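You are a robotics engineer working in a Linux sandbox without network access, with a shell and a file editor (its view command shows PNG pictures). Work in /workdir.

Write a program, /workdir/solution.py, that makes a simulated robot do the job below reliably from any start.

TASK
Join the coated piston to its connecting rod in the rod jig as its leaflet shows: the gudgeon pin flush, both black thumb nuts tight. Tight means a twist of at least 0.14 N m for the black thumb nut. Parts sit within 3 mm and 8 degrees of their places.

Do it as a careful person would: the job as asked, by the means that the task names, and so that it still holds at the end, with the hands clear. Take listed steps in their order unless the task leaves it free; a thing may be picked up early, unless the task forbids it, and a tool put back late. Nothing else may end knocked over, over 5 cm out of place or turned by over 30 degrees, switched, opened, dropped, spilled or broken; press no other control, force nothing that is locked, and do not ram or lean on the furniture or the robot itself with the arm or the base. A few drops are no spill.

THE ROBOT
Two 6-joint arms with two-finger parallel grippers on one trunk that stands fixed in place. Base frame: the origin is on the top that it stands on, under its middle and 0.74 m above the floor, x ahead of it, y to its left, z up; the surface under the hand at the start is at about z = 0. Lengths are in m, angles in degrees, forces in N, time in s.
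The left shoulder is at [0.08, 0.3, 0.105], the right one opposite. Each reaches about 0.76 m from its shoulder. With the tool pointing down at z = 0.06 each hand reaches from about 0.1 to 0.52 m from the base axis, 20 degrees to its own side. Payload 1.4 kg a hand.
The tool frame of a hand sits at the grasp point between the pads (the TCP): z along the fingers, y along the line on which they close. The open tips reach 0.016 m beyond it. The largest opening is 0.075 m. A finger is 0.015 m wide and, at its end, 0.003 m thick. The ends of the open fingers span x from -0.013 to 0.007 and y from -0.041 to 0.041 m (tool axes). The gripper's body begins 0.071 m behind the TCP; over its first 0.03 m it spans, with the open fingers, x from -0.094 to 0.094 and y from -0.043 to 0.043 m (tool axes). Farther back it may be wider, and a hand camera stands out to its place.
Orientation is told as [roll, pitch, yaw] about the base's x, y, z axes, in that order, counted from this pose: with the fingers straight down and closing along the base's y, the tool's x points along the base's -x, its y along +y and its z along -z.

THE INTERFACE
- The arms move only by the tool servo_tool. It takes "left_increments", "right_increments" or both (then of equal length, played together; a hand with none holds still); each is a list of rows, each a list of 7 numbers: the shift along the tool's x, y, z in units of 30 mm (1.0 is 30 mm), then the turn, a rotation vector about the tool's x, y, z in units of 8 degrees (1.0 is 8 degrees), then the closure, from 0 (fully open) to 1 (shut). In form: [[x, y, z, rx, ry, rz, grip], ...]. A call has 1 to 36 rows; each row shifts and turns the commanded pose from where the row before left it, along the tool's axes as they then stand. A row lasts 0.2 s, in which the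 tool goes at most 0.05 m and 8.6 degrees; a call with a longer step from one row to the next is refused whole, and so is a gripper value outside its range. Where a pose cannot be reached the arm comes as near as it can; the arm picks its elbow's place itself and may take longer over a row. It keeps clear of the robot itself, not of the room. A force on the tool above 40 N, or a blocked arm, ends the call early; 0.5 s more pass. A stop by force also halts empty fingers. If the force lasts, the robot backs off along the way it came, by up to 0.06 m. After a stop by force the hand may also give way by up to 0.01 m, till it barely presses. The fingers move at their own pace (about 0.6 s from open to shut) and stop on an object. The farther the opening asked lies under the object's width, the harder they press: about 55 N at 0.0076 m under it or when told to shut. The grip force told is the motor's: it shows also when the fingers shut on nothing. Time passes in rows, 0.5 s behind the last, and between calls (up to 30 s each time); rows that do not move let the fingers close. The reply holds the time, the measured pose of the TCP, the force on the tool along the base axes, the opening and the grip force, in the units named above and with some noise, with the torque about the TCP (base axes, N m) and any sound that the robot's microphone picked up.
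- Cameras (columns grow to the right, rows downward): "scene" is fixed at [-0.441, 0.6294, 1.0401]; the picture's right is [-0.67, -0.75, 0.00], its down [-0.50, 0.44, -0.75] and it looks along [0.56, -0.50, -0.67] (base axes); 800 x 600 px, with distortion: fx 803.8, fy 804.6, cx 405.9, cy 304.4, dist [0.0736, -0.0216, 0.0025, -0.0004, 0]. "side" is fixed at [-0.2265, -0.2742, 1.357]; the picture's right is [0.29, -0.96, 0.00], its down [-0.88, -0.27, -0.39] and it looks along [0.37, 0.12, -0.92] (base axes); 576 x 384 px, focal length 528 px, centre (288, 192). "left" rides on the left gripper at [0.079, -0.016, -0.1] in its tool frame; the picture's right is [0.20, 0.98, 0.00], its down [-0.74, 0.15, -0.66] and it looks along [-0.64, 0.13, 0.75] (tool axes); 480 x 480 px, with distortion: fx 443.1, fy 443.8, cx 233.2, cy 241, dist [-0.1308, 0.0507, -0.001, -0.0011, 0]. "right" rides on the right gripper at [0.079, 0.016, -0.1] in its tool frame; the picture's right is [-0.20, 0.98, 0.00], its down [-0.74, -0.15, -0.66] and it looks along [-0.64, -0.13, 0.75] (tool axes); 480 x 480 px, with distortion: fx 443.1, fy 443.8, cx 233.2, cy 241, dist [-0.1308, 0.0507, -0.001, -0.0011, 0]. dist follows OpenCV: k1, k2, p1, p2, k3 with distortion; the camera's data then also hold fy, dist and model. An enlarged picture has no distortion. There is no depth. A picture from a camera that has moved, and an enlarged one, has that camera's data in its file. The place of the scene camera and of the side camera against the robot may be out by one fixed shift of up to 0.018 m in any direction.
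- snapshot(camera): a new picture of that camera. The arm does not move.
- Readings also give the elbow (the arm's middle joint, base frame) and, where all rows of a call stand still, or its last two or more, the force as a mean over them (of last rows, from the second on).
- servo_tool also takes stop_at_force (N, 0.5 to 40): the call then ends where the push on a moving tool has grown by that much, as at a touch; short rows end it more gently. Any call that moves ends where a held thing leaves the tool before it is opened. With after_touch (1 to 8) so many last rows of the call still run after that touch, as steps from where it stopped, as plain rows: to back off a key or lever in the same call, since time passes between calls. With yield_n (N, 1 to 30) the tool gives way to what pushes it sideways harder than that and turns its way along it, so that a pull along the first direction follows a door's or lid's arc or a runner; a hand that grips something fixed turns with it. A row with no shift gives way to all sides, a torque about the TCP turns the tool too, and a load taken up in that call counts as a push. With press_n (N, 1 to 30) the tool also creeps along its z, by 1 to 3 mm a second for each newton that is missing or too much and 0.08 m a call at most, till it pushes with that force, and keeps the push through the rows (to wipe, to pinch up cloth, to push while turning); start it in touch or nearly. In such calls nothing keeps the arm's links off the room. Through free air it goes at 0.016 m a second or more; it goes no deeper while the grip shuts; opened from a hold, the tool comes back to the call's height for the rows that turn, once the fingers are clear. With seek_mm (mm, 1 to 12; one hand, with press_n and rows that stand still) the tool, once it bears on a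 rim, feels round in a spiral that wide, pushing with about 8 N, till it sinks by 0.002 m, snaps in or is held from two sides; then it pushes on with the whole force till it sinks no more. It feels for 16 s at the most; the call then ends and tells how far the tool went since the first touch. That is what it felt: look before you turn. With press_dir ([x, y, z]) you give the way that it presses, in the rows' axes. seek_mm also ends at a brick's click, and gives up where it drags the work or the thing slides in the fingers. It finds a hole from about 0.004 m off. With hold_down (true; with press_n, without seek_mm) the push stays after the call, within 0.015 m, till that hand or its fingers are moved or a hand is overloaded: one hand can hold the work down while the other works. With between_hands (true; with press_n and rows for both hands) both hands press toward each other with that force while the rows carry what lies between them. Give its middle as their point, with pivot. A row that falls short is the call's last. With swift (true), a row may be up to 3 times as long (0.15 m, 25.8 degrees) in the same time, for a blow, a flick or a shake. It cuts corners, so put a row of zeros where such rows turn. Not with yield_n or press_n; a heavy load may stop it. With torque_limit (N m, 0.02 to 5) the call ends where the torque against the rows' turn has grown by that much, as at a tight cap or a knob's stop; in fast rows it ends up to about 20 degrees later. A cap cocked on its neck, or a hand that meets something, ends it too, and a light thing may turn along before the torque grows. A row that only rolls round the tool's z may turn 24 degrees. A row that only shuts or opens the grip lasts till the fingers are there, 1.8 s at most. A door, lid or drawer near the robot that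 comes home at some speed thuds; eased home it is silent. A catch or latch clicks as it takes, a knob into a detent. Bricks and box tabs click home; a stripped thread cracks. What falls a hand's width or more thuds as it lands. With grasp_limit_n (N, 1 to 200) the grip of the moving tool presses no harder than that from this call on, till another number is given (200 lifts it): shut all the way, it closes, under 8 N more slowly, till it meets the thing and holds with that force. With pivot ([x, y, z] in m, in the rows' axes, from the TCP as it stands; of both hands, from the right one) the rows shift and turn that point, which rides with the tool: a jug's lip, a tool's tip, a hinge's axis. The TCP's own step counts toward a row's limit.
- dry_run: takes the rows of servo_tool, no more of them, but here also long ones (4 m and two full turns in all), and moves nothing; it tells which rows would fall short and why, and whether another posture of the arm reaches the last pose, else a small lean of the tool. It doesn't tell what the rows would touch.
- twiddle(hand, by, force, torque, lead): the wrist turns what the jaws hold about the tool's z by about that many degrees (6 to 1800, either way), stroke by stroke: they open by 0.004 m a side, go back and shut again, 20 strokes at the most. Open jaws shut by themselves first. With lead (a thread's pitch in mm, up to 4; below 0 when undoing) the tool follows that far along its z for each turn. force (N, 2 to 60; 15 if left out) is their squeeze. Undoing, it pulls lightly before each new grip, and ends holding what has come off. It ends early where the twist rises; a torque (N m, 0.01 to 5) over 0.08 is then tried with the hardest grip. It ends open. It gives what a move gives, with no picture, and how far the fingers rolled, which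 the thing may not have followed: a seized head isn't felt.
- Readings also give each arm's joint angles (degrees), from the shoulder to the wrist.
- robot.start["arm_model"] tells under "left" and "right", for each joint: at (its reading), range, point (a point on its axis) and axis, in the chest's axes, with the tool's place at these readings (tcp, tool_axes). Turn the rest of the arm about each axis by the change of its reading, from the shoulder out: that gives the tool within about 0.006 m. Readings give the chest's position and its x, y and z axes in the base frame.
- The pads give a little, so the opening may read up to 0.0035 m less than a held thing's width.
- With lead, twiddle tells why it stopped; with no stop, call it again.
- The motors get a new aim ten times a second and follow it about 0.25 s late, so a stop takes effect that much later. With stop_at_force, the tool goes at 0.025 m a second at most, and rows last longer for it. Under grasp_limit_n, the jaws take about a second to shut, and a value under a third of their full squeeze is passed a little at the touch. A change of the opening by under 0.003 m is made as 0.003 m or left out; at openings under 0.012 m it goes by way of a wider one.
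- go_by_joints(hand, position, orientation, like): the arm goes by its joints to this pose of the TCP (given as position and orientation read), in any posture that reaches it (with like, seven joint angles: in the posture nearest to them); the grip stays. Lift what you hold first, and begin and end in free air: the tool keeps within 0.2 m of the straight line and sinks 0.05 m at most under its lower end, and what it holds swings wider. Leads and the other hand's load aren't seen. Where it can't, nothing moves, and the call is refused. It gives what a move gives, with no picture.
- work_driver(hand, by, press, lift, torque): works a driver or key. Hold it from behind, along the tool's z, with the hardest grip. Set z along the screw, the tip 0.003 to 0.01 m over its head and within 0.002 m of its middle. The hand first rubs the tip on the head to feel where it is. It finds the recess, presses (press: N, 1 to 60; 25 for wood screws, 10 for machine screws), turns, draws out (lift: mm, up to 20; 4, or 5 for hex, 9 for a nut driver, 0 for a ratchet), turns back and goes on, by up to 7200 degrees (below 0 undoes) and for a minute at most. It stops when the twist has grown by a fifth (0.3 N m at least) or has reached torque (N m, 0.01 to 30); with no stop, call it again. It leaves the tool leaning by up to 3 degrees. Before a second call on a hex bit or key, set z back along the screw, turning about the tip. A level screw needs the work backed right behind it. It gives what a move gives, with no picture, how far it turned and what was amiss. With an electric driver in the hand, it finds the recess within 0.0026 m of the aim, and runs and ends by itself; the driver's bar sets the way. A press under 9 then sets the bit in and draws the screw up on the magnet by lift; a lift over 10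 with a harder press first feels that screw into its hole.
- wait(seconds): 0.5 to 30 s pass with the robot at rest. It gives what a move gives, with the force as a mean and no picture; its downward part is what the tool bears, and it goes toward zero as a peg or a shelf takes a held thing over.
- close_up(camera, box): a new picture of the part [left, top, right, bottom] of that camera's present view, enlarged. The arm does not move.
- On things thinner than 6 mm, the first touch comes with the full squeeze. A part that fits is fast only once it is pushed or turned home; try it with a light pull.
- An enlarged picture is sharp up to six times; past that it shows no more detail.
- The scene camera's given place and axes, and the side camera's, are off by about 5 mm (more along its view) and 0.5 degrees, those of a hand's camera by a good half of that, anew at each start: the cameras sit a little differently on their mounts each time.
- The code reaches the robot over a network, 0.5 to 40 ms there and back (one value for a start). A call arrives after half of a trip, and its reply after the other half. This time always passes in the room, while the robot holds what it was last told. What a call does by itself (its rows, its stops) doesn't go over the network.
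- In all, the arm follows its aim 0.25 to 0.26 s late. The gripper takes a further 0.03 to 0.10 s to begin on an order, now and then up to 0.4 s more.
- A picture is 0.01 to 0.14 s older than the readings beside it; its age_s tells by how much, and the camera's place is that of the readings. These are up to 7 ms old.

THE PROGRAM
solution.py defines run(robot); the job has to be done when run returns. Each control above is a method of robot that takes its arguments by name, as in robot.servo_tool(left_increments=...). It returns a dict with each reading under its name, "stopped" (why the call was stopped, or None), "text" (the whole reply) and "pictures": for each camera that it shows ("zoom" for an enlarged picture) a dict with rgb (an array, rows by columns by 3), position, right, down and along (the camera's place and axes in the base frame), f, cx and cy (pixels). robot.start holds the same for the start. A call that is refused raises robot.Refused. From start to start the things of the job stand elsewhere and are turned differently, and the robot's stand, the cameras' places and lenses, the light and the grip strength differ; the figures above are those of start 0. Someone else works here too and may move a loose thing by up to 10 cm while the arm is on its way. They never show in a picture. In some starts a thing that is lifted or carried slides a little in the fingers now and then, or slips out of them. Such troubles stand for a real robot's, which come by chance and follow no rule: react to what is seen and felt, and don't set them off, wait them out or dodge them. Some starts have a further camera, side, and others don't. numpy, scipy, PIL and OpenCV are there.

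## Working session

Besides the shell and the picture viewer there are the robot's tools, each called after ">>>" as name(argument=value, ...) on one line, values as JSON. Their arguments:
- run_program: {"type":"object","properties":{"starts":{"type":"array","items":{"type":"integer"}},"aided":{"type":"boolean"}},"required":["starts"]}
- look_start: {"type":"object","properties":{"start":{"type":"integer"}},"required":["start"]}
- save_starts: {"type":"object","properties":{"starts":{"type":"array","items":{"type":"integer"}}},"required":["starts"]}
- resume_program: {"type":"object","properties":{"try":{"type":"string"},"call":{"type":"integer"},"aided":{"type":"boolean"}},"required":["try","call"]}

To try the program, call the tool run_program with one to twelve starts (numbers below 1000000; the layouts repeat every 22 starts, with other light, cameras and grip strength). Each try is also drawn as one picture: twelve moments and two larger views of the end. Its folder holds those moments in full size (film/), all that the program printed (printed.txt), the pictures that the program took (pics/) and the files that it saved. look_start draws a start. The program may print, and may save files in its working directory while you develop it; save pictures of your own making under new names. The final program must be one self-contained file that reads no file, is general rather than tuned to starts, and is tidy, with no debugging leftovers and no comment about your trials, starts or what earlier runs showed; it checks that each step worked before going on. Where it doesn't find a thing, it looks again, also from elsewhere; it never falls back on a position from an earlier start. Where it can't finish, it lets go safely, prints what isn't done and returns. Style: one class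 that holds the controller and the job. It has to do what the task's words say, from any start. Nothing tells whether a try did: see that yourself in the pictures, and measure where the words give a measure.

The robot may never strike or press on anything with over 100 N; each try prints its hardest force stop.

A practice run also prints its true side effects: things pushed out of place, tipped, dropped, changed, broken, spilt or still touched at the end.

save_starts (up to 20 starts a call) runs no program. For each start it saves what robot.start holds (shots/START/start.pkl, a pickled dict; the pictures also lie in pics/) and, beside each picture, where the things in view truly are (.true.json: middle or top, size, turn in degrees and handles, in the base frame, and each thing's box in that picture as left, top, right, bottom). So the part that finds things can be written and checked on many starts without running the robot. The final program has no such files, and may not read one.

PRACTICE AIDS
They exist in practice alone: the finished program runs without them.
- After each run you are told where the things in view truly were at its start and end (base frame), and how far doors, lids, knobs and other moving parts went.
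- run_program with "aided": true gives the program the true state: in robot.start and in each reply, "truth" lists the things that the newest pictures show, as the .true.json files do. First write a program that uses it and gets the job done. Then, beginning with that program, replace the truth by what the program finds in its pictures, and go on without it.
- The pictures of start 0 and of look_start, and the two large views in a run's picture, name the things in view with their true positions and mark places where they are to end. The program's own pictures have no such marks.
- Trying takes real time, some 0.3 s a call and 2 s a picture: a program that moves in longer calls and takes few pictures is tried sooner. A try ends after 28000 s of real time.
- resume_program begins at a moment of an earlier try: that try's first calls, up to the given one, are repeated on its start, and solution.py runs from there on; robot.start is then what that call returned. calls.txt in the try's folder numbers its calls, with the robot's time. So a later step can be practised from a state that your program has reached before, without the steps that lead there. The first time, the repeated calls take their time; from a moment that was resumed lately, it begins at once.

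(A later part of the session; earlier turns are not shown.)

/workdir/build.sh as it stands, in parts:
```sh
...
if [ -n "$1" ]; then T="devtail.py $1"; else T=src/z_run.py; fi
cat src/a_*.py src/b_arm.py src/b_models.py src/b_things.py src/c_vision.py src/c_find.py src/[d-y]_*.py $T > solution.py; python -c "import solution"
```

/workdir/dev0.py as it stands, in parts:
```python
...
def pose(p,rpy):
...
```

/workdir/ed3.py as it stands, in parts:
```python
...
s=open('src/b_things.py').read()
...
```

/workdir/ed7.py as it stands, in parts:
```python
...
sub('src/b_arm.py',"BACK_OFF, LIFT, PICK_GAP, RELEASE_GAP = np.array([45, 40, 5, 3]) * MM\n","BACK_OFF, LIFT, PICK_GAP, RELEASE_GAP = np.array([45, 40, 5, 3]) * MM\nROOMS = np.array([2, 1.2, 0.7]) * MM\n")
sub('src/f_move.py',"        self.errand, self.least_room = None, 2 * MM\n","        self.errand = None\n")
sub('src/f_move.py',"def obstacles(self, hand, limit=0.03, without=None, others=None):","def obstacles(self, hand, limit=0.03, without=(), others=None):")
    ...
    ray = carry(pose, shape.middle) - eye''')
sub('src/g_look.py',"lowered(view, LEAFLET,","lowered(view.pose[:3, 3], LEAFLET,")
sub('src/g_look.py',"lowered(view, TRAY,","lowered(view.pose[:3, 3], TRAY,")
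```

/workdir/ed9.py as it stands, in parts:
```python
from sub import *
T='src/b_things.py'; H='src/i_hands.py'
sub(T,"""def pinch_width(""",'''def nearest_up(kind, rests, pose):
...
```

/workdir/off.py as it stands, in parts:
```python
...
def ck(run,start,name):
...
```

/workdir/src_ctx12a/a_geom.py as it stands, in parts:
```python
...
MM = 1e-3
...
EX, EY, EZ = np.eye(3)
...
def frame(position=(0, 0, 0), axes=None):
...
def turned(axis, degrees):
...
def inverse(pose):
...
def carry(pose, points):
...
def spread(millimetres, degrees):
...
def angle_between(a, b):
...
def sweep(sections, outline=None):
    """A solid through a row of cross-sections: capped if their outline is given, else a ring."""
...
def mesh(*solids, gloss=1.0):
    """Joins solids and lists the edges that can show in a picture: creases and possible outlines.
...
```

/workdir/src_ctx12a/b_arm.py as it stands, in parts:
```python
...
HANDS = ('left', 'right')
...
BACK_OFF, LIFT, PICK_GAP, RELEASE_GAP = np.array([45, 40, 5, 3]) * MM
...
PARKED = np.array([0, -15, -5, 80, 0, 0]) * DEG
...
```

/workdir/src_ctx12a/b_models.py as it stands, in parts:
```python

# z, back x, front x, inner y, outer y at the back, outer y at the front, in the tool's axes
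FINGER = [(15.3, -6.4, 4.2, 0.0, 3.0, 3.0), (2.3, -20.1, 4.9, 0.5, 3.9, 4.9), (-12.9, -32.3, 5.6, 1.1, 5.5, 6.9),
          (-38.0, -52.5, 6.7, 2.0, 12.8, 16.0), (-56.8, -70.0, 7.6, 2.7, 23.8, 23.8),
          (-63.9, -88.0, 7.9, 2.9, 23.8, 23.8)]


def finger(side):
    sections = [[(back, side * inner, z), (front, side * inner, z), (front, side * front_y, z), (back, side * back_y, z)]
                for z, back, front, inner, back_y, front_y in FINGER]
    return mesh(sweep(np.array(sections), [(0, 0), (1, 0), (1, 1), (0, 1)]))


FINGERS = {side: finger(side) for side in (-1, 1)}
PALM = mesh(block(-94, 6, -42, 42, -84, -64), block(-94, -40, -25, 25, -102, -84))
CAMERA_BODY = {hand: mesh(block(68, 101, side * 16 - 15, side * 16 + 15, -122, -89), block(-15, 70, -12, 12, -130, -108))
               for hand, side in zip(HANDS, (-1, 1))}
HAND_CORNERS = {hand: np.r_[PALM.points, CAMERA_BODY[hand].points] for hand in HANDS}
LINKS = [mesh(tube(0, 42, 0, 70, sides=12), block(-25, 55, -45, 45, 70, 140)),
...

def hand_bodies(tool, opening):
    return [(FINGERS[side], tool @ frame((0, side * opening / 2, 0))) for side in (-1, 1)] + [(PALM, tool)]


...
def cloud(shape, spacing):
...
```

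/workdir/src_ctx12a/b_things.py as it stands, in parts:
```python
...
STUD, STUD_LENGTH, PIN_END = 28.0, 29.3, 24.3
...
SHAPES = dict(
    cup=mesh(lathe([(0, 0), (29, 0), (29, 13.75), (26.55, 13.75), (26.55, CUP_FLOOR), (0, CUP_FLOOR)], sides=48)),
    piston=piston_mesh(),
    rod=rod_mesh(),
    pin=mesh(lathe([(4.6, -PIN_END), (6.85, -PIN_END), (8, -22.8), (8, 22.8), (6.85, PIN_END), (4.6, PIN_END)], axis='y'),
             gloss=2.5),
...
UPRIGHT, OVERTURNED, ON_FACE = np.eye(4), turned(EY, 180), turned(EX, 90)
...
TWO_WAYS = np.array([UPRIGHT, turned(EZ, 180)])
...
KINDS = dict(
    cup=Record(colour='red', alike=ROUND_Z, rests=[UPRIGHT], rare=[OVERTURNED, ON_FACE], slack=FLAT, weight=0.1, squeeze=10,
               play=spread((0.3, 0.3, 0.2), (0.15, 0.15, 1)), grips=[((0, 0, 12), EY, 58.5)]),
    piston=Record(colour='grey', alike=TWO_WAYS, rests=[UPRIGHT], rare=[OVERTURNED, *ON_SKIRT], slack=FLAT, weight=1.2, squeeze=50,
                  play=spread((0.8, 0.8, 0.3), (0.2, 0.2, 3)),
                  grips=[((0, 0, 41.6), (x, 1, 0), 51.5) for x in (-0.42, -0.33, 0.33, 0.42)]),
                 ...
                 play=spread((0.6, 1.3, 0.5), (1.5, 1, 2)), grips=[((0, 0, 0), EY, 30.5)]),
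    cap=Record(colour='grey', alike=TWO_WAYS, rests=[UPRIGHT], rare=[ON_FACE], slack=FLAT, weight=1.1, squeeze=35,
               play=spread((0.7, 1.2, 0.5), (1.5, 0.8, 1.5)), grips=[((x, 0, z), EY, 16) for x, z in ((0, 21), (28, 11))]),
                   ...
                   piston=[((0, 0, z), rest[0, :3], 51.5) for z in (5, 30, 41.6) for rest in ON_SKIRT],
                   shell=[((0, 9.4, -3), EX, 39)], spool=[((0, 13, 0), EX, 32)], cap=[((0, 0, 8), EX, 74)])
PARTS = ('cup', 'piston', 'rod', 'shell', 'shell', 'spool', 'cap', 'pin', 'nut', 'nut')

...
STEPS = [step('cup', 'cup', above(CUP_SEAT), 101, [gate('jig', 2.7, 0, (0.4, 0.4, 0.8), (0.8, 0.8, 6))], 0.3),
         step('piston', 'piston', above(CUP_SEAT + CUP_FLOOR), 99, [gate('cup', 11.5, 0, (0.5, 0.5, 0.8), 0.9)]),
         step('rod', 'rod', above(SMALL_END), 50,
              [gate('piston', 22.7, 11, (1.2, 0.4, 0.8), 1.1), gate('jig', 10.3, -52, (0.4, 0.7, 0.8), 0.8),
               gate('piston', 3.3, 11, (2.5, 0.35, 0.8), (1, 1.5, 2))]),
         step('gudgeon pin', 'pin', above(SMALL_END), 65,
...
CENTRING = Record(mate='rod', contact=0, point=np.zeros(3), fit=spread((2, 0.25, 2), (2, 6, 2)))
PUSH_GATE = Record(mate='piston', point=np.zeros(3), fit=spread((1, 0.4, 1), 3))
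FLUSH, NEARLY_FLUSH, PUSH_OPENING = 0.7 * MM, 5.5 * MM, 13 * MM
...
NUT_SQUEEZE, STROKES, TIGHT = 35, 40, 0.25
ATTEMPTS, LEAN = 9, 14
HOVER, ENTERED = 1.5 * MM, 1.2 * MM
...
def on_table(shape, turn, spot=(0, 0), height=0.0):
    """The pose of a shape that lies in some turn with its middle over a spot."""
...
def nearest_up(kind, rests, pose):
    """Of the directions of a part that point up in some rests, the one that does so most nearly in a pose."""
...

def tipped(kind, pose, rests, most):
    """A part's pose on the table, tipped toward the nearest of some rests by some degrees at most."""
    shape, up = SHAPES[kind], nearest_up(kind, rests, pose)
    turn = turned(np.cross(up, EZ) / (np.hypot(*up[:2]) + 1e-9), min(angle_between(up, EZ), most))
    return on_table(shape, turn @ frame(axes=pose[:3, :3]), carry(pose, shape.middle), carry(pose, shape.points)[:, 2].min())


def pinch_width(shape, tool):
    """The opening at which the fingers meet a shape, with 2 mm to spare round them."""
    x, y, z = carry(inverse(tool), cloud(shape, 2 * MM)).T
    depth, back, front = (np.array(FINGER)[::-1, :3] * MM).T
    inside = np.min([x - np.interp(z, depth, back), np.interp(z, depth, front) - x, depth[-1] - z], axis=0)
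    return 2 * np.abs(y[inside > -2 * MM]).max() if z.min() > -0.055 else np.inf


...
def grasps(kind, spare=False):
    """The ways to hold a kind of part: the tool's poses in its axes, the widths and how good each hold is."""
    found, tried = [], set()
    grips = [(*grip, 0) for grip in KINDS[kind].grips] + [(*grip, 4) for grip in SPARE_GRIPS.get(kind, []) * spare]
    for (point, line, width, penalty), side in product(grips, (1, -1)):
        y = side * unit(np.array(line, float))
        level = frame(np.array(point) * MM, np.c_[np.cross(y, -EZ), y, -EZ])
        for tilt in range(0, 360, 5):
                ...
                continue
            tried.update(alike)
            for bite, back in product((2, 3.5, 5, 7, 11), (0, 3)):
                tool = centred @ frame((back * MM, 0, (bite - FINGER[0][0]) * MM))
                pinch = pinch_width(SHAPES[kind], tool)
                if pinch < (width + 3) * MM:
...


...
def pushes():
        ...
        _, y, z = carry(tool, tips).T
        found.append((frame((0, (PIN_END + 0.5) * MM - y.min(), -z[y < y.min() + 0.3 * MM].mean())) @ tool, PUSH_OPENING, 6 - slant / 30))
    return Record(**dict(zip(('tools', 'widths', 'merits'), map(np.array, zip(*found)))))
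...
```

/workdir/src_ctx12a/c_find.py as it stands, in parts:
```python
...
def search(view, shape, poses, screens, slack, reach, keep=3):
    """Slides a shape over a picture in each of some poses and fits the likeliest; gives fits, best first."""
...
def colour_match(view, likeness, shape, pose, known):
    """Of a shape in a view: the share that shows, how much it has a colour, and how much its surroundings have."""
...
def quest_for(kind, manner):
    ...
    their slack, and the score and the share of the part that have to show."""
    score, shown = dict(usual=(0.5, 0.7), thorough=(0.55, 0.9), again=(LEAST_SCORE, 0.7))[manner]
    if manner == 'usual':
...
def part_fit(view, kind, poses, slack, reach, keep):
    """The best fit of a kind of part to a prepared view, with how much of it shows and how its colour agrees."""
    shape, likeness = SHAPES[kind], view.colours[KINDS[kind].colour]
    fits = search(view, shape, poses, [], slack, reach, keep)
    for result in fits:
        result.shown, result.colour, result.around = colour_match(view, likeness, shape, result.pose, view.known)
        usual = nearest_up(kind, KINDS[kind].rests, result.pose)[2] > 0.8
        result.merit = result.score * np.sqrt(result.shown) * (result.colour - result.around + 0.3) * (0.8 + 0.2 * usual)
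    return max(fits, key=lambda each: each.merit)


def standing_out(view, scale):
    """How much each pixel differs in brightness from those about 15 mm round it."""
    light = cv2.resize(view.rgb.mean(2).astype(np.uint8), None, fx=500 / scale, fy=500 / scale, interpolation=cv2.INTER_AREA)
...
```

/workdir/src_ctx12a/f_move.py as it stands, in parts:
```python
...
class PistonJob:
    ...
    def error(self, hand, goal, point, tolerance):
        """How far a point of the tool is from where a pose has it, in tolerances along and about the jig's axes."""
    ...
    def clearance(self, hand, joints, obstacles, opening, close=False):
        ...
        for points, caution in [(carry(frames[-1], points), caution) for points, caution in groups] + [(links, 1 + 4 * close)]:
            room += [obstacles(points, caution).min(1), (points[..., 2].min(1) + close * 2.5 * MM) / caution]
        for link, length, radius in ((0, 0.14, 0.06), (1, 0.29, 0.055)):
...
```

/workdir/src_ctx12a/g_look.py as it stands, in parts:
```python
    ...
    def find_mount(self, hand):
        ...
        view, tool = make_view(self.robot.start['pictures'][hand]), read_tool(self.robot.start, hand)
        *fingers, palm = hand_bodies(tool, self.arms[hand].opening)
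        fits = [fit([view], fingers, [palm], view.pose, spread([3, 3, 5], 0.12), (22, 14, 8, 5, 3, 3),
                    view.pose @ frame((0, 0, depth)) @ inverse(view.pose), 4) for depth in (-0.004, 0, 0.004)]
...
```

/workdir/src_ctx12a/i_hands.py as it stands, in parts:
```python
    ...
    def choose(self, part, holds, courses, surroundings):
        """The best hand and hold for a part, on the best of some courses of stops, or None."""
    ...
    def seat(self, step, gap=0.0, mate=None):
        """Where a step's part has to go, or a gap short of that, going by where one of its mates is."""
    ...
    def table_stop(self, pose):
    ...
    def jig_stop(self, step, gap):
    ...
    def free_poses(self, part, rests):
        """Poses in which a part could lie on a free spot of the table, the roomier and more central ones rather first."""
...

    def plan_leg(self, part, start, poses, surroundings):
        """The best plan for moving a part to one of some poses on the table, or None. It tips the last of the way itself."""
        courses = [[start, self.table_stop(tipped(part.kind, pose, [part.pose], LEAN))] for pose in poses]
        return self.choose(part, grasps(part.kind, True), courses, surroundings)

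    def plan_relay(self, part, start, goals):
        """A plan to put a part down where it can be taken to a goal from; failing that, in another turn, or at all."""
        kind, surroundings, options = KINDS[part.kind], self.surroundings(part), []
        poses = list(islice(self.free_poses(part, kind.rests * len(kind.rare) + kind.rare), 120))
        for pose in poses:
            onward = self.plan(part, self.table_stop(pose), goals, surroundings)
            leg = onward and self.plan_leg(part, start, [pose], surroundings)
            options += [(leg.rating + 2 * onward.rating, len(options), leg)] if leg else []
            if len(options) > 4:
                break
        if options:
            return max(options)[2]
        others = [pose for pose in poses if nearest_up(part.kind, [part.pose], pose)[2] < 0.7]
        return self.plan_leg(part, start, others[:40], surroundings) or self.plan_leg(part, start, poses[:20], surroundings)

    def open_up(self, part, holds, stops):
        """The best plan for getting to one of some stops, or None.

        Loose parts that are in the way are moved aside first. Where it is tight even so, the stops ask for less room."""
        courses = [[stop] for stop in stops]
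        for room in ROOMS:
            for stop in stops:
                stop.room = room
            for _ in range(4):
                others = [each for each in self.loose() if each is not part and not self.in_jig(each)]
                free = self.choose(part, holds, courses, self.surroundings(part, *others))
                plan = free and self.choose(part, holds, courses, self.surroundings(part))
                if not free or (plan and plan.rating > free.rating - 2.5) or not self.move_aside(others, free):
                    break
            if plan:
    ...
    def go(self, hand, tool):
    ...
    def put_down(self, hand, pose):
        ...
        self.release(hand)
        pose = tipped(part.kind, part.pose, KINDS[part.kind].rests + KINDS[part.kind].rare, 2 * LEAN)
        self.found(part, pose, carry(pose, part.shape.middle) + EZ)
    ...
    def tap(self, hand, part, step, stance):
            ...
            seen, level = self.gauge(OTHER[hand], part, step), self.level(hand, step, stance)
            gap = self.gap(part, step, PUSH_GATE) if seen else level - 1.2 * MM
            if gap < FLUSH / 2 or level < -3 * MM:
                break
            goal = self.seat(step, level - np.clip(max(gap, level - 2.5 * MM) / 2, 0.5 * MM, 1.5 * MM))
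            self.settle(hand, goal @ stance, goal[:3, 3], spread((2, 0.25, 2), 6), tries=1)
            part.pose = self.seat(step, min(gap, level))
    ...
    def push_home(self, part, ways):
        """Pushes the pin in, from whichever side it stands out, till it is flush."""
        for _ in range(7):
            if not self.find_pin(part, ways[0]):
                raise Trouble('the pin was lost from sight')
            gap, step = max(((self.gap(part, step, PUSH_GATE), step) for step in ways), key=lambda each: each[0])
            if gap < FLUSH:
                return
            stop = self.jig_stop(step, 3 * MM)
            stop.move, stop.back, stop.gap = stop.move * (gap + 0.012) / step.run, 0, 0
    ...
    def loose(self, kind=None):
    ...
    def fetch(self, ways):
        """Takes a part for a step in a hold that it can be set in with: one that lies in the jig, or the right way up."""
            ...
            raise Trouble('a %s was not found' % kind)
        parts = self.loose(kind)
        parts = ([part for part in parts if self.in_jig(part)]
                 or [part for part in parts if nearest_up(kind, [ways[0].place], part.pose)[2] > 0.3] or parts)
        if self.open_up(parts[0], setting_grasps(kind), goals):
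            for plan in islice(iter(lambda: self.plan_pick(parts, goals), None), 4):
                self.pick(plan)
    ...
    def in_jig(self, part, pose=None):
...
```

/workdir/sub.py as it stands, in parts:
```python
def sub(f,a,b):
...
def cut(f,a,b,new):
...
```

```bash
cd /workdir && python - <<'EOF'
from sub import *
sub('src/b_models.py','''# z, back x, front x, inner y, outer y at the back, outer y at the front, in the tool's axes
FINGER = [(15.3, -6.4, 4.2, 0.0, 3.0, 3.0), (2.3, -20.1, 4.9, 0.5, 3.9, 4.9), (-12.9, -32.3, 5.6, 1.1, 5.5, 6.9),
          (-38.0, -52.5, 6.7, 2.0, 12.8, 16.0), (-56.8, -70.0, 7.6, 2.7, 23.8, 23.8),
          (-63.9, -88.0, 7.9, 2.9, 23.8, 23.8)]


def finger(side):
    sections = [[(back, side * inner, z), (front, side * inner, z), (front, side * front_y, z), (back, side * back_y, z)]
                for z, back, front, inner, back_y, front_y in FINGER]
    return mesh(sweep(np.array(sections), [(0, 0), (1, 0), (1, 1), (0, 1)]))


FINGERS = {side: finger(side) for side in (-1, 1)}
''','''# A finger's sections in the tool's axes: z, back x, front x, inner y, outer y at the back, outer y at the front.
# Its end touches a little farther out than it shows.
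FINGER = [(16.0, -9.7, 5.3, 0.0, 3.0, 3.0), (2.3, -20.1, 5.3, 0.5, 3.9, 4.9), (-12.9, -32.3, 5.6, 1.1, 5.5, 6.9),
          (-38.0, -52.5, 6.7, 2.0, 12.8, 16.0), (-56.8, -70.0, 7.6, 2.7, 23.8, 23.8),
          (-63.9, -88.0, 7.9, 2.9, 23.8, 23.8)]
SEEN_FINGER = [(15.3, -6.4, 4.2, 0.0, 3.0, 3.0), (2.3, -20.1, 4.9, 0.5, 3.9, 4.9), *FINGER[2:]]


def finger(side, table):
    sections = [[(back, side * inner, z), (front, side * inner, z), (front, side * front_y, z), (back, side * back_y, z)]
                for z, back, front, inner, back_y, front_y in table]
    return mesh(sweep(np.array(sections), [(0, 0), (1, 0), (1, 1), (0, 1)]))


FINGERS, SEEN_FINGERS = ({side: finger(side, table) for side in (-1, 1)} for table in (FINGER, SEEN_FINGER))
''')
sub('src/b_models.py','''def hand_bodies(tool, opening):
    return [(FINGERS[side],''','''def hand_bodies(tool, opening, fingers=FINGERS):
    return [(fingers[side],''')
sub('src/g_look.py',"hand_bodies(tool, self.arms[hand].opening)\n        fits","hand_bodies(tool, self.arms[hand].opening, SEEN_FINGERS)\n        fits")
sub('src/f_move.py',"close * 2.5 * MM","close * 1.7 * MM")
sub('src/b_things.py',"(PIN_END + 0.5) * MM - y.min()","PIN_END * MM - y.min()")
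sub('src/b_things.py',"product((2, 3.5, 5, 7, 11), (0, 3))","product((2.3, 3.8, 5.3, 7.3, 11), (0, 2.5))")
sub('src/i_hands.py',"stop = self.jig_stop(step, 3 * MM)","stop = self.jig_stop(step, 3.5 * MM)")
sub('src/i_hands.py',"level - 1.2 * MM","level - 0.3 * MM")
# identification
sub('src/c_find.py','''    """The best fit of a kind of part to a prepared view, with how much of it shows and how its colour agrees."""
    shape, likeness = SHAPES[kind], view.colours[KINDS[kind].colour]
    fits = search(view, shape, poses, [], slack, reach, keep)
    for result in fits:
        result.shown, result.colour, result.around = colour_match(view, likeness, shape, result.pose, view.known)
        usual = nearest_up(kind, KINDS[kind].rests, result.pose)[2] > 0.8
        result.merit = result.score * np.sqrt(result.shown) * (result.colour - result.around + 0.3) * (0.8 + 0.2 * usual)
    return max(fits, key=lambda each: each.merit)
''','''    """The best fit of a kind of part to a prepared view, with how much of it shows and how its colour agrees.

    Between the usual and the rare turns, the one wins that accounts for more edges."""
    shape, likeness, bests = SHAPES[kind], view.colours[KINDS[kind].colour], []
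    for usual in (True, False):
        fits = search(view, shape, [pose for pose in poses if lies_as_usual(kind, pose) == usual], [], slack, reach, keep)
        for result in fits:
            result.shown, result.colour, result.around = colour_match(view, likeness, shape, result.pose, view.known)
            result.merit = result.score * np.sqrt(result.shown) * (result.colour - result.around + 0.3) * (0.8 + 0.2 * usual)
        bests += sorted(fits, key=lambda each: each.merit)[-1:]
    return max(bests, key=lambda each: each.merit * each.count * (1 - 0.28 / max(each.score, 0.3)))
''')
sub('src/b_things.py','''def tipped(kind''','''def lies_as_usual(kind, pose):
    return nearest_up(kind, KINDS[kind].rests, pose)[2] > 0.8


def tipped(kind''')
sub('src/c_find.py',"thorough=(0.55, 0.9)","thorough=(0.5, 0.9)")
# choice of part
sub('src/i_hands.py','''        parts = self.loose(kind)
        parts = ([part for part in parts if self.in_jig(part)]
                 or [part for part in parts if nearest_up(kind, [ways[0].place], part.pose)[2] > 0.3] or parts)
''','''        merits = [3 * self.in_jig(part) + nearest_up(kind, [ways[0].place], part.pose)[2] for part in self.loose(kind)]
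        parts = [part for part, merit in zip(self.loose(kind), merits) if merit > max(merits) - 0.5]
''')
# pin
sub('src/b_things.py',"fit=spread((1, 0.4, 1), 3))","fit=spread((1, 0.4, 1), (0.8, 2, 3)))")
sub('src/i_hands.py','''            if gap < FLUSH / 2 or level < -3 * MM:
                break
''','''            astray = np.linalg.norm(self.error(hand, self.seat(step, level) @ stance, part.pose[:3, 3], 4 * PUSH_GATE.fit)) > 1.5
            if gap < FLUSH / 2 or level < -3 * MM or astray:
                break
''')
sub('src/i_hands.py',"spread((2, 0.25, 2), 6), tries=1)","spread((2, 0.25, 2), (2, 5, 6)), tries=1)")
sub('src/i_hands.py','''        for _ in range(7):
            if not self.find_pin''','''        for tolerance in np.linspace(FLUSH, 2 * FLUSH, 7):
            if not self.find_pin''')
sub('src/i_hands.py',"            if gap < FLUSH:\n","            if gap < tolerance:\n")
# spare grips
sub('src/b_things.py',"shell=[((0, 9.4, -3), EX, 39)], spool=[((0, 13, 0), EX, 32)], cap=[((0, 0, 8), EX, 74)])",
 "shell=[((0, 9.4, -0.5), EX, 39)], spool=[((0, 13, 0), EX, 32)],\n                   cap=[((25.5, y, z), EX, 23) for y in (-4, 0, 4) for z in (2, 5)])")
sub('src/b_things.py',"cap=Record(colour='grey', alike=TWO_WAYS, rests=[UPRIGHT], rare=[ON_FACE]","cap=Record(colour='grey', alike=TWO_WAYS, rests=[UPRIGHT], rare=[OVERTURNED, ON_FACE]")
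sub('src/b_things.py','''def pinch_width(shape, tool):
    """The opening at which the fingers meet a shape, with 2 mm to spare round them."""
    x, y, z = carry(inverse(tool), cloud(shape, 2 * MM)).T
    depth, back, front = (np.array(FINGER)[::-1, :3] * MM).T
    inside = np.min([x - np.interp(z, depth, back), np.interp(z, depth, front) - x, depth[-1] - z], axis=0)
    return 2 * np.abs(y[inside > -2 * MM]).max() if z.min() > -0.055 else np.inf
''','''def pinch_width(shape, tool, width):
    """The opening at which the fingers, opened round a width, meet a shape, with 1.5 mm to spare round them."""
    x, y, z = carry(inverse(tool), cloud(shape, 2 * MM)).T
    depth, back, front, _, _, outer = (np.array(FINGER)[::-1] * MM).T
    inside = np.min([x - np.interp(z, depth, back), np.interp(z, depth, front) - x, depth[-1] - z,
                     width / 2 + 2 * PICK_GAP + np.interp(z, depth, outer) - np.abs(y)], axis=0)
    return 2 * np.abs(y[inside > -1.5 * MM]).max() if z.min() > -0.055 else np.inf
''')
sub('src/b_things.py',"pinch_width(SHAPES[kind], tool)","pinch_width(SHAPES[kind], tool, width * MM)")
sub('src/b_things.py','''def pinch_width(''','''def release_pose(kind, pose, former):
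    """How a part that lay in a former pose is let go so that it tips into a pose. A shell rolls off its tip."""
    if kind == 'shell' and pose[2, 2] > 0.9 and former[2, 2] < -0.9:
        return on_table(SHAPES[kind], frame(axes=pose[:3, :3]) @ turned(EY, 98), pose[:2, 3])
    return tipped(kind, pose, [former], LEAN)


def pinch_width(''')
sub('src/i_hands.py','''        """The best plan for moving a part to one of some poses on the table, or None. It tips the last of the way itself."""
        courses = [[start, self.table_stop(tipped(part.kind, pose, [part.pose], LEAN))] for pose in poses]
        return self.choose(part, grasps(part.kind, True), courses, surroundings)
''','''        """The best plan for moving a part to one of some poses on the table, or None. If need be, a shell is let fall a little."""
        poses = [release_pose(part.kind, pose, part.pose) for pose in poses]
        for fall in (0, 8 * MM)[:1 + (part.kind == 'shell')]:
            courses = [[start, self.table_stop(frame(EZ * fall) @ pose)] for pose in poses]
            plan = self.choose(part, grasps(part.kind, True), courses, surroundings)
            if plan:
                return plan
''')
EOF
sed -i 's/^ALLMESH=\[\(.*\)\]$/ALLMESH=[\1]/' devtail.py; ./build.sh dev8.py; cat t43.py; python - <<'EOF'
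from off import *
for k in KINDS:
    t=time.time(); print(k,len(grasps(k).tools),len(grasps(k,True).tools),'%.1f'%(time.time()-t))
g=grasps('cap',True); s=np.abs(g.tools[:,0,1])>.9; print(s.sum(),np.unique((g.widths[s]*1e3).round()))
EOF
```

```text
from off import *
solution.LOG=open('/dev/null','w')
for x in sys.argv[1:]:
    run,st=map(int,x.split(':')); j=ck(run,st,'survey'); j.errand=None; out=[]; t0=time.time()
    for a in j.arms.values(): a.read=PARKED.copy()
    if j.room["leaflet"][0] is LEAFLET: j.room["leaflet"]=(LEAFLET_ROOM,j.room["leaflet"][1])
    def pick(p): out.append('%s%s %s%.0f'%(p.part.kind,'' if p.stops[1].step else '~',p.hand[0],p.rating)+''.join('(%.1f)'%(s.room*1e3) for s in p.stops if s.room<ROOMS[0])); j.arms[p.hand].load=None; j.errand=p
    def put_down(h,pose): q=j.errand.part; q.pose=tipped(q.kind,pose,KINDS[q.kind].rests+KINDS[q.kind].rare,28)
    j.pick=pick; j.put_down=put_down
    for ways in STEPS:
        try: p=j.fetch(ways); q=p.part
        except Trouble as e: out.append('!!'+str(e)); q=(j.loose(ways[0].kind) or [p for p in j.missing() if p.kind==ways[0].kind])[0]
        q.pose=j.seat(ways[0])
        if q.kind=='pin':
          for step in ways:
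            stop=j.jig_stop(step,3*MM); stop.move,stop.back,stop.gap=stop.move*.032/step.run,0,0
            p=j.open_up(q,pushes(),[stop]); out.append('push '+(p and '%s%.0f'%(p.hand[0],p.rating) or '!!'))
        q.place=ways[0].place; j.placed[ways[0].name]=q
    print(x,', '.join(out),'%.0fs'%(time.time()-t0),flush=True)
cup 720 1440 0.3
piston 2880 15840 4.1
rod 1485 2513 0.9
pin 720 740 0.2
shell 3600 5040 0.5
spool 20 740 0.1
cap 2076 3499 1.0
nut 720 720 0.1
1423 [23. 24. 25. 26.]
```

```bash
cd /workdir && sed -i 's/stop=j.jig_stop(step,3\*MM)/stop=j.jig_stop(step,3.5*MM)/' t43.py && cat > t98.py <<'EOF'
from off import *
solution.LOG=open('/dev/null','w')
for x in sys.argv[1:]:
    run,st=map(int,x.split(':')); j=ck(run,st,'survey'); j.errand=None; rng=np.random.default_rng(st)
    for a in j.arms.values(): a.read=PARKED.copy()
    def pick(p): out.append('%s%s%.0f[%s]'%('' if p.stops[1].step else '~',p.hand[0],p.rating,','.join('%d'%angle_between((s.pose@g)[:3,2],-EZ) for s,g in zip(p.stops,p.tools)))+('^' if not p.stops[1].step and carry(p.stops[1].pose,p.part.shape.points)[:,2].min()>.004 else '')); j.arms[p.hand].load=None; j.errand=p
    def put_down(h,pose):
        q=j.errand.part; R=KINDS[q.kind].rests+KINDS[q.kind].rare
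        if q.kind=='shell' and abs(pose[2,1])<.3 and pose[2,2]>-.45: R=[UPRIGHT]
        T=tipped(q.kind,pose,R,180); q.pose=on_table(q.shape,frame(axes=T[:3,:3]),carry(T,q.shape.middle))
    j.pick=pick; j.put_down=put_down
    for ways in STEPS:
        kind=ways[0].kind; K=KINDS[kind]; parts=sorted(j.loose(kind),key=lambda p:-nearest_up(kind,[ways[0].place],p.pose)[2]); q=parts[0]
        rests=[r for r in K.rests+K.rare[:2] if nearest_up(kind,[ways[0].place],r)[2]<.9 and not(kind=='rod' and r is ON_FACE)]
        for n,r in enumerate(rests):
            out=[]; t0=time.time(); keep=[(p,p.pose) for p in parts[1:]]
            for p,_ in keep: p.place=1
            q.pose=next(j.free_poses(q,[r]))
            try: j.fetch(ways)
            except Trouble as e: out.append('!!'+str(e))
            for p,_ in keep: p.place=None
            print(x,ways[0].name,'up %.1f'%nearest_up(kind,[ways[0].place],r)[2],' '.join(out),'%.0fs'%(time.time()-t0),flush=True)
        q.pose=j.seat(ways[0]); q.place=ways[0].place; j.placed[ways[0].name]=q
EOF
(timeout 560 python t98.py 29:7 > o1.txt 2>&1 &) ; timeout 560 python t98.py 29:11 > o2.txt 2>&1; sleep 5; cat o1.txt o2.txt
```

```text
29:7 cup up -1.0 ~l13[35,41] ~l19[35,41] r17[14,15] 313s
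29:7 cup up 0.0 ~l21[35,41] r17[14,15] 29s
29:7 piston up -1.0 ~l17[45,31] ~l19[26,56] l20[19,20] 41s
29:7 piston up 0.0 ~r10[35,58] r20[20,20] 63s
29:7 rod up 0.4 ~l18[5,5] r20[66,20] 12s
29:7 gudgeon pin up 0.0 l18[35,55] 19s
29:7 lower shell up -1.0 ~l20[45,37] r19[20,20] 38s
29:7 lower shell up 0.0 ~l17[30,46] r19[20,20] 13s
29:7 journal up 0.0 ~l16[40,36] r22[0,20] 13s
29:11 cup up -1.0 ~l13[30,46] ~l21[37,41] r17[14,15] 297s
29:11 cup up 0.0 ~l19[42,36] r17[15,15] 39s
29:11 piston up -1.0 ~l17[35,41] ~r16[27,51] r20[19,20] 79s
29:11 piston up 0.0 ~l17[25,51] r20[20,20] 11s
29:11 rod up 0.4 ~l18[5,5] r20[71,40] 11s
29:11 gudgeon pin up 0.0 l18[35,55] 18s
29:11 lower shell up -1.0 ~l20[40,42] r19[25,25] 21s
29:11 lower shell up 0.0 ~r7[45,31] ~l20[40,42] r19[20,20] 56s
29:11 journal up 0.0 ~r17[35,41] l21[5,35] 9s
```

```bash
cd /workdir && python - <<'EOF'
from sub import *
sub('src/b_models.py',"HAND_CORNERS = {hand: np.r_[PALM.points, CAMERA_BODY[hand].points] for hand in HANDS}",
 "TIP_CORNERS = np.array([(x, y, FINGER[0][0]) for x in FINGER[0][1:3] for y in (-10, 10)]) * MM\nHAND_CORNERS = {hand: np.r_[PALM.points, CAMERA_BODY[hand].points, TIP_CORNERS] for hand in HANDS}")
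sub('src/i_hands.py','''kind.rests * len(kind.rare) + kind.rare), 120))
''','''kind.rests * len(kind.rare) + kind.rare), 120))
        poses = [pose for pose in poses if nearest_up(part.kind, [part.pose], release_pose(part.kind, pose, part.pose))[2] > 0]
''')
sub('src/i_hands.py','''        others = [pose for pose in poses if nearest_up(part.kind, [part.pose], pose)[2] < 0.7]
        return self.plan_leg(part, start, others[:40], surroundings)''','''        others = [pose for pose in poses if nearest_up(part.kind, [part.pose], pose)[2] < 0.7]
        return self.plan_leg(part, start, others[:30], surroundings)''')
sub('t98.py',"        for n,r in enumerate(rests):","        for n,r in enumerate(rests if os.environ.get('K',kind).count(kind) else []):")
EOF
./build.sh dev8.py; (K="shell cap nut" timeout 560 python t98.py 29:7 > o1.txt 2>&1 &) ; K="cup shell cap nut" timeout 560 python t98.py 29:11 > o2.txt 2>&1; sleep 5; cat o1.txt o2.txt
```

```text
29:7 lower shell up -1.0 ~l20[40,42] r19[20,20] 10s
29:7 lower shell up 0.0 ~l14[25,51]^ r19[20,20] 27s
29:7 upper shell up -1.0 ~l17[40,36] ~r13[40,36]^ r14[15,15] 17s
29:7 upper shell up -0.0 ~l12[40,36]^ r12[10,10] 7s
29:7 cap up -1.0 ~l15[45,31] ~l13[29,46] ~l15[44,31] ~l13[29,46] !!no way was found to take the cap 57s
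29:7 cap up 0.0 ~l12[25,51] ~l15[44,31] ~l13[29,46] ~l15[44,31] !!no way was found to take the cap 58s
29:7 near nut up -1.0 ~r12[40,36] ~r15[30,46] r18[9,10] 7s
29:7 near nut up 0.0 ~r13[30,46] ~l12[39,36] ~l13[29,46] ~r12[40,36] !!no way was found to take the near nut 60s
29:7 far nut up -1.0 ~r12[40,36] ~l17[40,36] r18[15,15] 8s
29:7 far nut up 0.0 ~l17[40,36] r18[15,15] 4s
29:11 cup up -1.0 ~l13[30,46] ~l21[37,41] r17[14,15] 62s
29:11 cup up 0.0 ~l19[42,36] r17[15,15] 36s
29:11 lower shell up -1.0 ~l20[40,42] r19[25,25] 9s
29:11 lower shell up 0.0 ~l17[40,36] r19[25,25] 14s
29:11 upper shell up -1.0 ~r16[35,41] ~r13[30,46]^ r13[30,30] 13s
29:11 upper shell up -0.0 ~r13[40,36]^ r13[30,30] 21s
29:11 cap up -1.0 ~r15[45,31] ~l14[44,31] ~l15[34,41] ~l14[39,36] !!no way was found to take the cap 49s
29:11 cap up 0.0 ~l10[25,51] ~l15[44,31] ~l13[29,46] ~l15[44,31] !!no way was found to take the cap 45s
29:11 near nut up -1.0 ~r12[40,36] ~r13[29,46] ~l12[40,36] ~l16[30,46] !!no way was found to take the near nut 33s
29:11 near nut up 0.0 ~l16[35,41] r18[15,15] 5s
29:11 far nut up -1.0 ~l12[40,36] ~l13[29,46] ~l12[39,36] ~r12[42,36] !!no way was found to take the far nut 33s
29:11 far nut up 0.0 ~r16[45,33] r17[19,20] 3s
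```

```bash
cd /workdir && python - <<'EOF'
from sub import *
sub('src/b_things.py',"PARTS = (",'''# How many degrees from a rest, and if need be how many mm above the table, a part may be let go.
LEANS = dict(cup=14, piston=20, rod=14, pin=20, shell=20, spool=20, cap=18, nut=13)
FALLS = dict(shell=(0, 8), cap=(0, 6))
PARTS = (''')
sub('src/b_things.py',"ATTEMPTS, LEAN = 9, 14","ATTEMPTS, LEGS = 9, 5")
sub('src/b_things.py',"return tipped(kind, pose, [former], LEAN)","return tipped(kind, pose, [former], LEANS[kind])")
sub('src/i_hands.py',"KINDS[part.kind].rare, 2 * LEAN)","KINDS[part.kind].rare, 30)")
sub('src/i_hands.py',"goals), None), 4):","goals), None), LEGS):")
cut('src/i_hands.py','    def plan_leg(','    def open_up(','''    def plan_leg(self, part, start, poses, surroundings):
        """The best plan for moving a part to one of some poses on the table, or None. It turns by a right angle at most."""
        poses = [release_pose(part.kind, pose, start.pose) for pose in poses]
        poses = [pose for pose in poses if nearest_up(part.kind, [start.pose], pose)[2] > 0]
        for fall in FALLS.get(part.kind, [0]):
            courses = [[start, self.table_stop(frame(EZ * fall * MM) @ pose)] for pose in poses]
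            plan = self.choose(part, grasps(part.kind, True), courses, surroundings)
            if plan:
                return plan
        return None

    def plan_relay(self, part, start, goals):
        """A plan to put a part down in a handy pose, from which it can be taken to a goal; failing that, in one from which
        it can be taken to a handy pose, or at all."""
        kind, surroundings, handy, options = KINDS[part.kind], self.surroundings(part), [], []
        for pose in islice(self.free_poses(part, kind.rests * 2 + kind.rare[-1:]), 90):
            onward = self.plan(part, self.table_stop(pose), goals, surroundings)
            leg = onward and self.plan_leg(part, start, [pose], surroundings)
            handy += [pose] if onward else []
            options += [(leg.rating + 2 * onward.rating, len(options), leg)] if leg else []
            if len(options) > 4 or len(handy) > 20:
                break
        if options:
            return max(options)[2]
        for pose in islice(self.free_poses(part, kind.rests + kind.rare), 150):
            leg = self.plan_leg(part, start, [pose], surroundings)
            if leg:
                onward = self.plan_leg(part, self.table_stop(pose), handy[:6], surroundings)
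                options.append((leg.rating + 2 * onward.rating if onward else 0, len(options), leg))
            if sum(option[0] > 0 for option in options) > 2:
                break
        return max(options)[2] if options else None

''')
EOF
grep -n "def cut" -A6 sub.py; ./build.sh dev8.py; (K="shell cap nut" timeout 560 python t98.py 29:7 > o1.txt 2>&1 &) ; K="cup shell cap nut" timeout 560 python t98.py 29:11 > o2.txt 2>&1; sleep 5; cat o1.txt o2.txt
```

```text
3:def cut(f,a,b,new):
4-    f='/workdir/'+(f if '.' in f else 'src/'+f+'.py'); s=open(f).read(); i=s.index(a); j=s.index(b,i+1) if b else len(s); open(f,'w').write(s[:i]+new+s[j:])
29:7 lower shell up -1.0 ~l20[40,42] r19[19,20] 12s
29:7 lower shell up 0.0 ~r16[45,25] r19[20,20] 7s
29:7 upper shell up -1.0 ~l16[40,30] ~l12[25,45]^ r14[15,15] 25s
29:7 upper shell up -0.0 ~r11[45,25] r14[15,15] 10s
29:7 cap up -1.0 ~l20[0,0] ~l20[0,0] ~l20[0,0] ~l20[0,0] ~l20[0,0] !!no way was found to take the cap 237s
29:7 cap up 0.0 ~r11[25,25] ~l17[0,0] ~l16[0,0] ~l16[0,0] ~l17[0,0] !!no way was found to take the cap 165s
29:7 near nut up -1.0 ~l12[40,37] ~r17[40,37] r18[9,10] 46s
29:7 near nut up 0.0 ~l16[45,34] r18[10,10] 5s
29:7 far nut up -1.0 ~r10[40,37] ~l17[40,37] r18[15,15] 31s
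29:7 far nut up 0.0 ~l20[5,5] ~r16[45,34] r18[14,15] 20s
29:11 cup up -1.0 ~r12[45,40] ~r20[35,41] r17[14,15] 115s
29:11 cup up 0.0 ~r20[35,41] r17[14,15] 35s
29:11 lower shell up -1.0 ~l20[40,42] l18[34,35] 7s
29:11 lower shell up 0.0 ~r8[25,45] r19[25,25] 14s
29:11 upper shell up -1.0 ~l15[45,25] ~l11[40,30] r13[30,30] 18s
29:11 upper shell up -0.0 ~l11[45,25] r13[25,25] 9s
29:11 cap up -1.0 ~l20[0,0] ~l14[45,27] ~r16[15,15] ~l10[40,32] ~l15[29,42] !!no way was found to take the cap 198s
29:11 cap up 0.0 ~r17[0,0] ~l16[15,15] ~l16[5,5] ~l17[0,0] ~l14[25,47] !!no way was found to take the cap 158s
```

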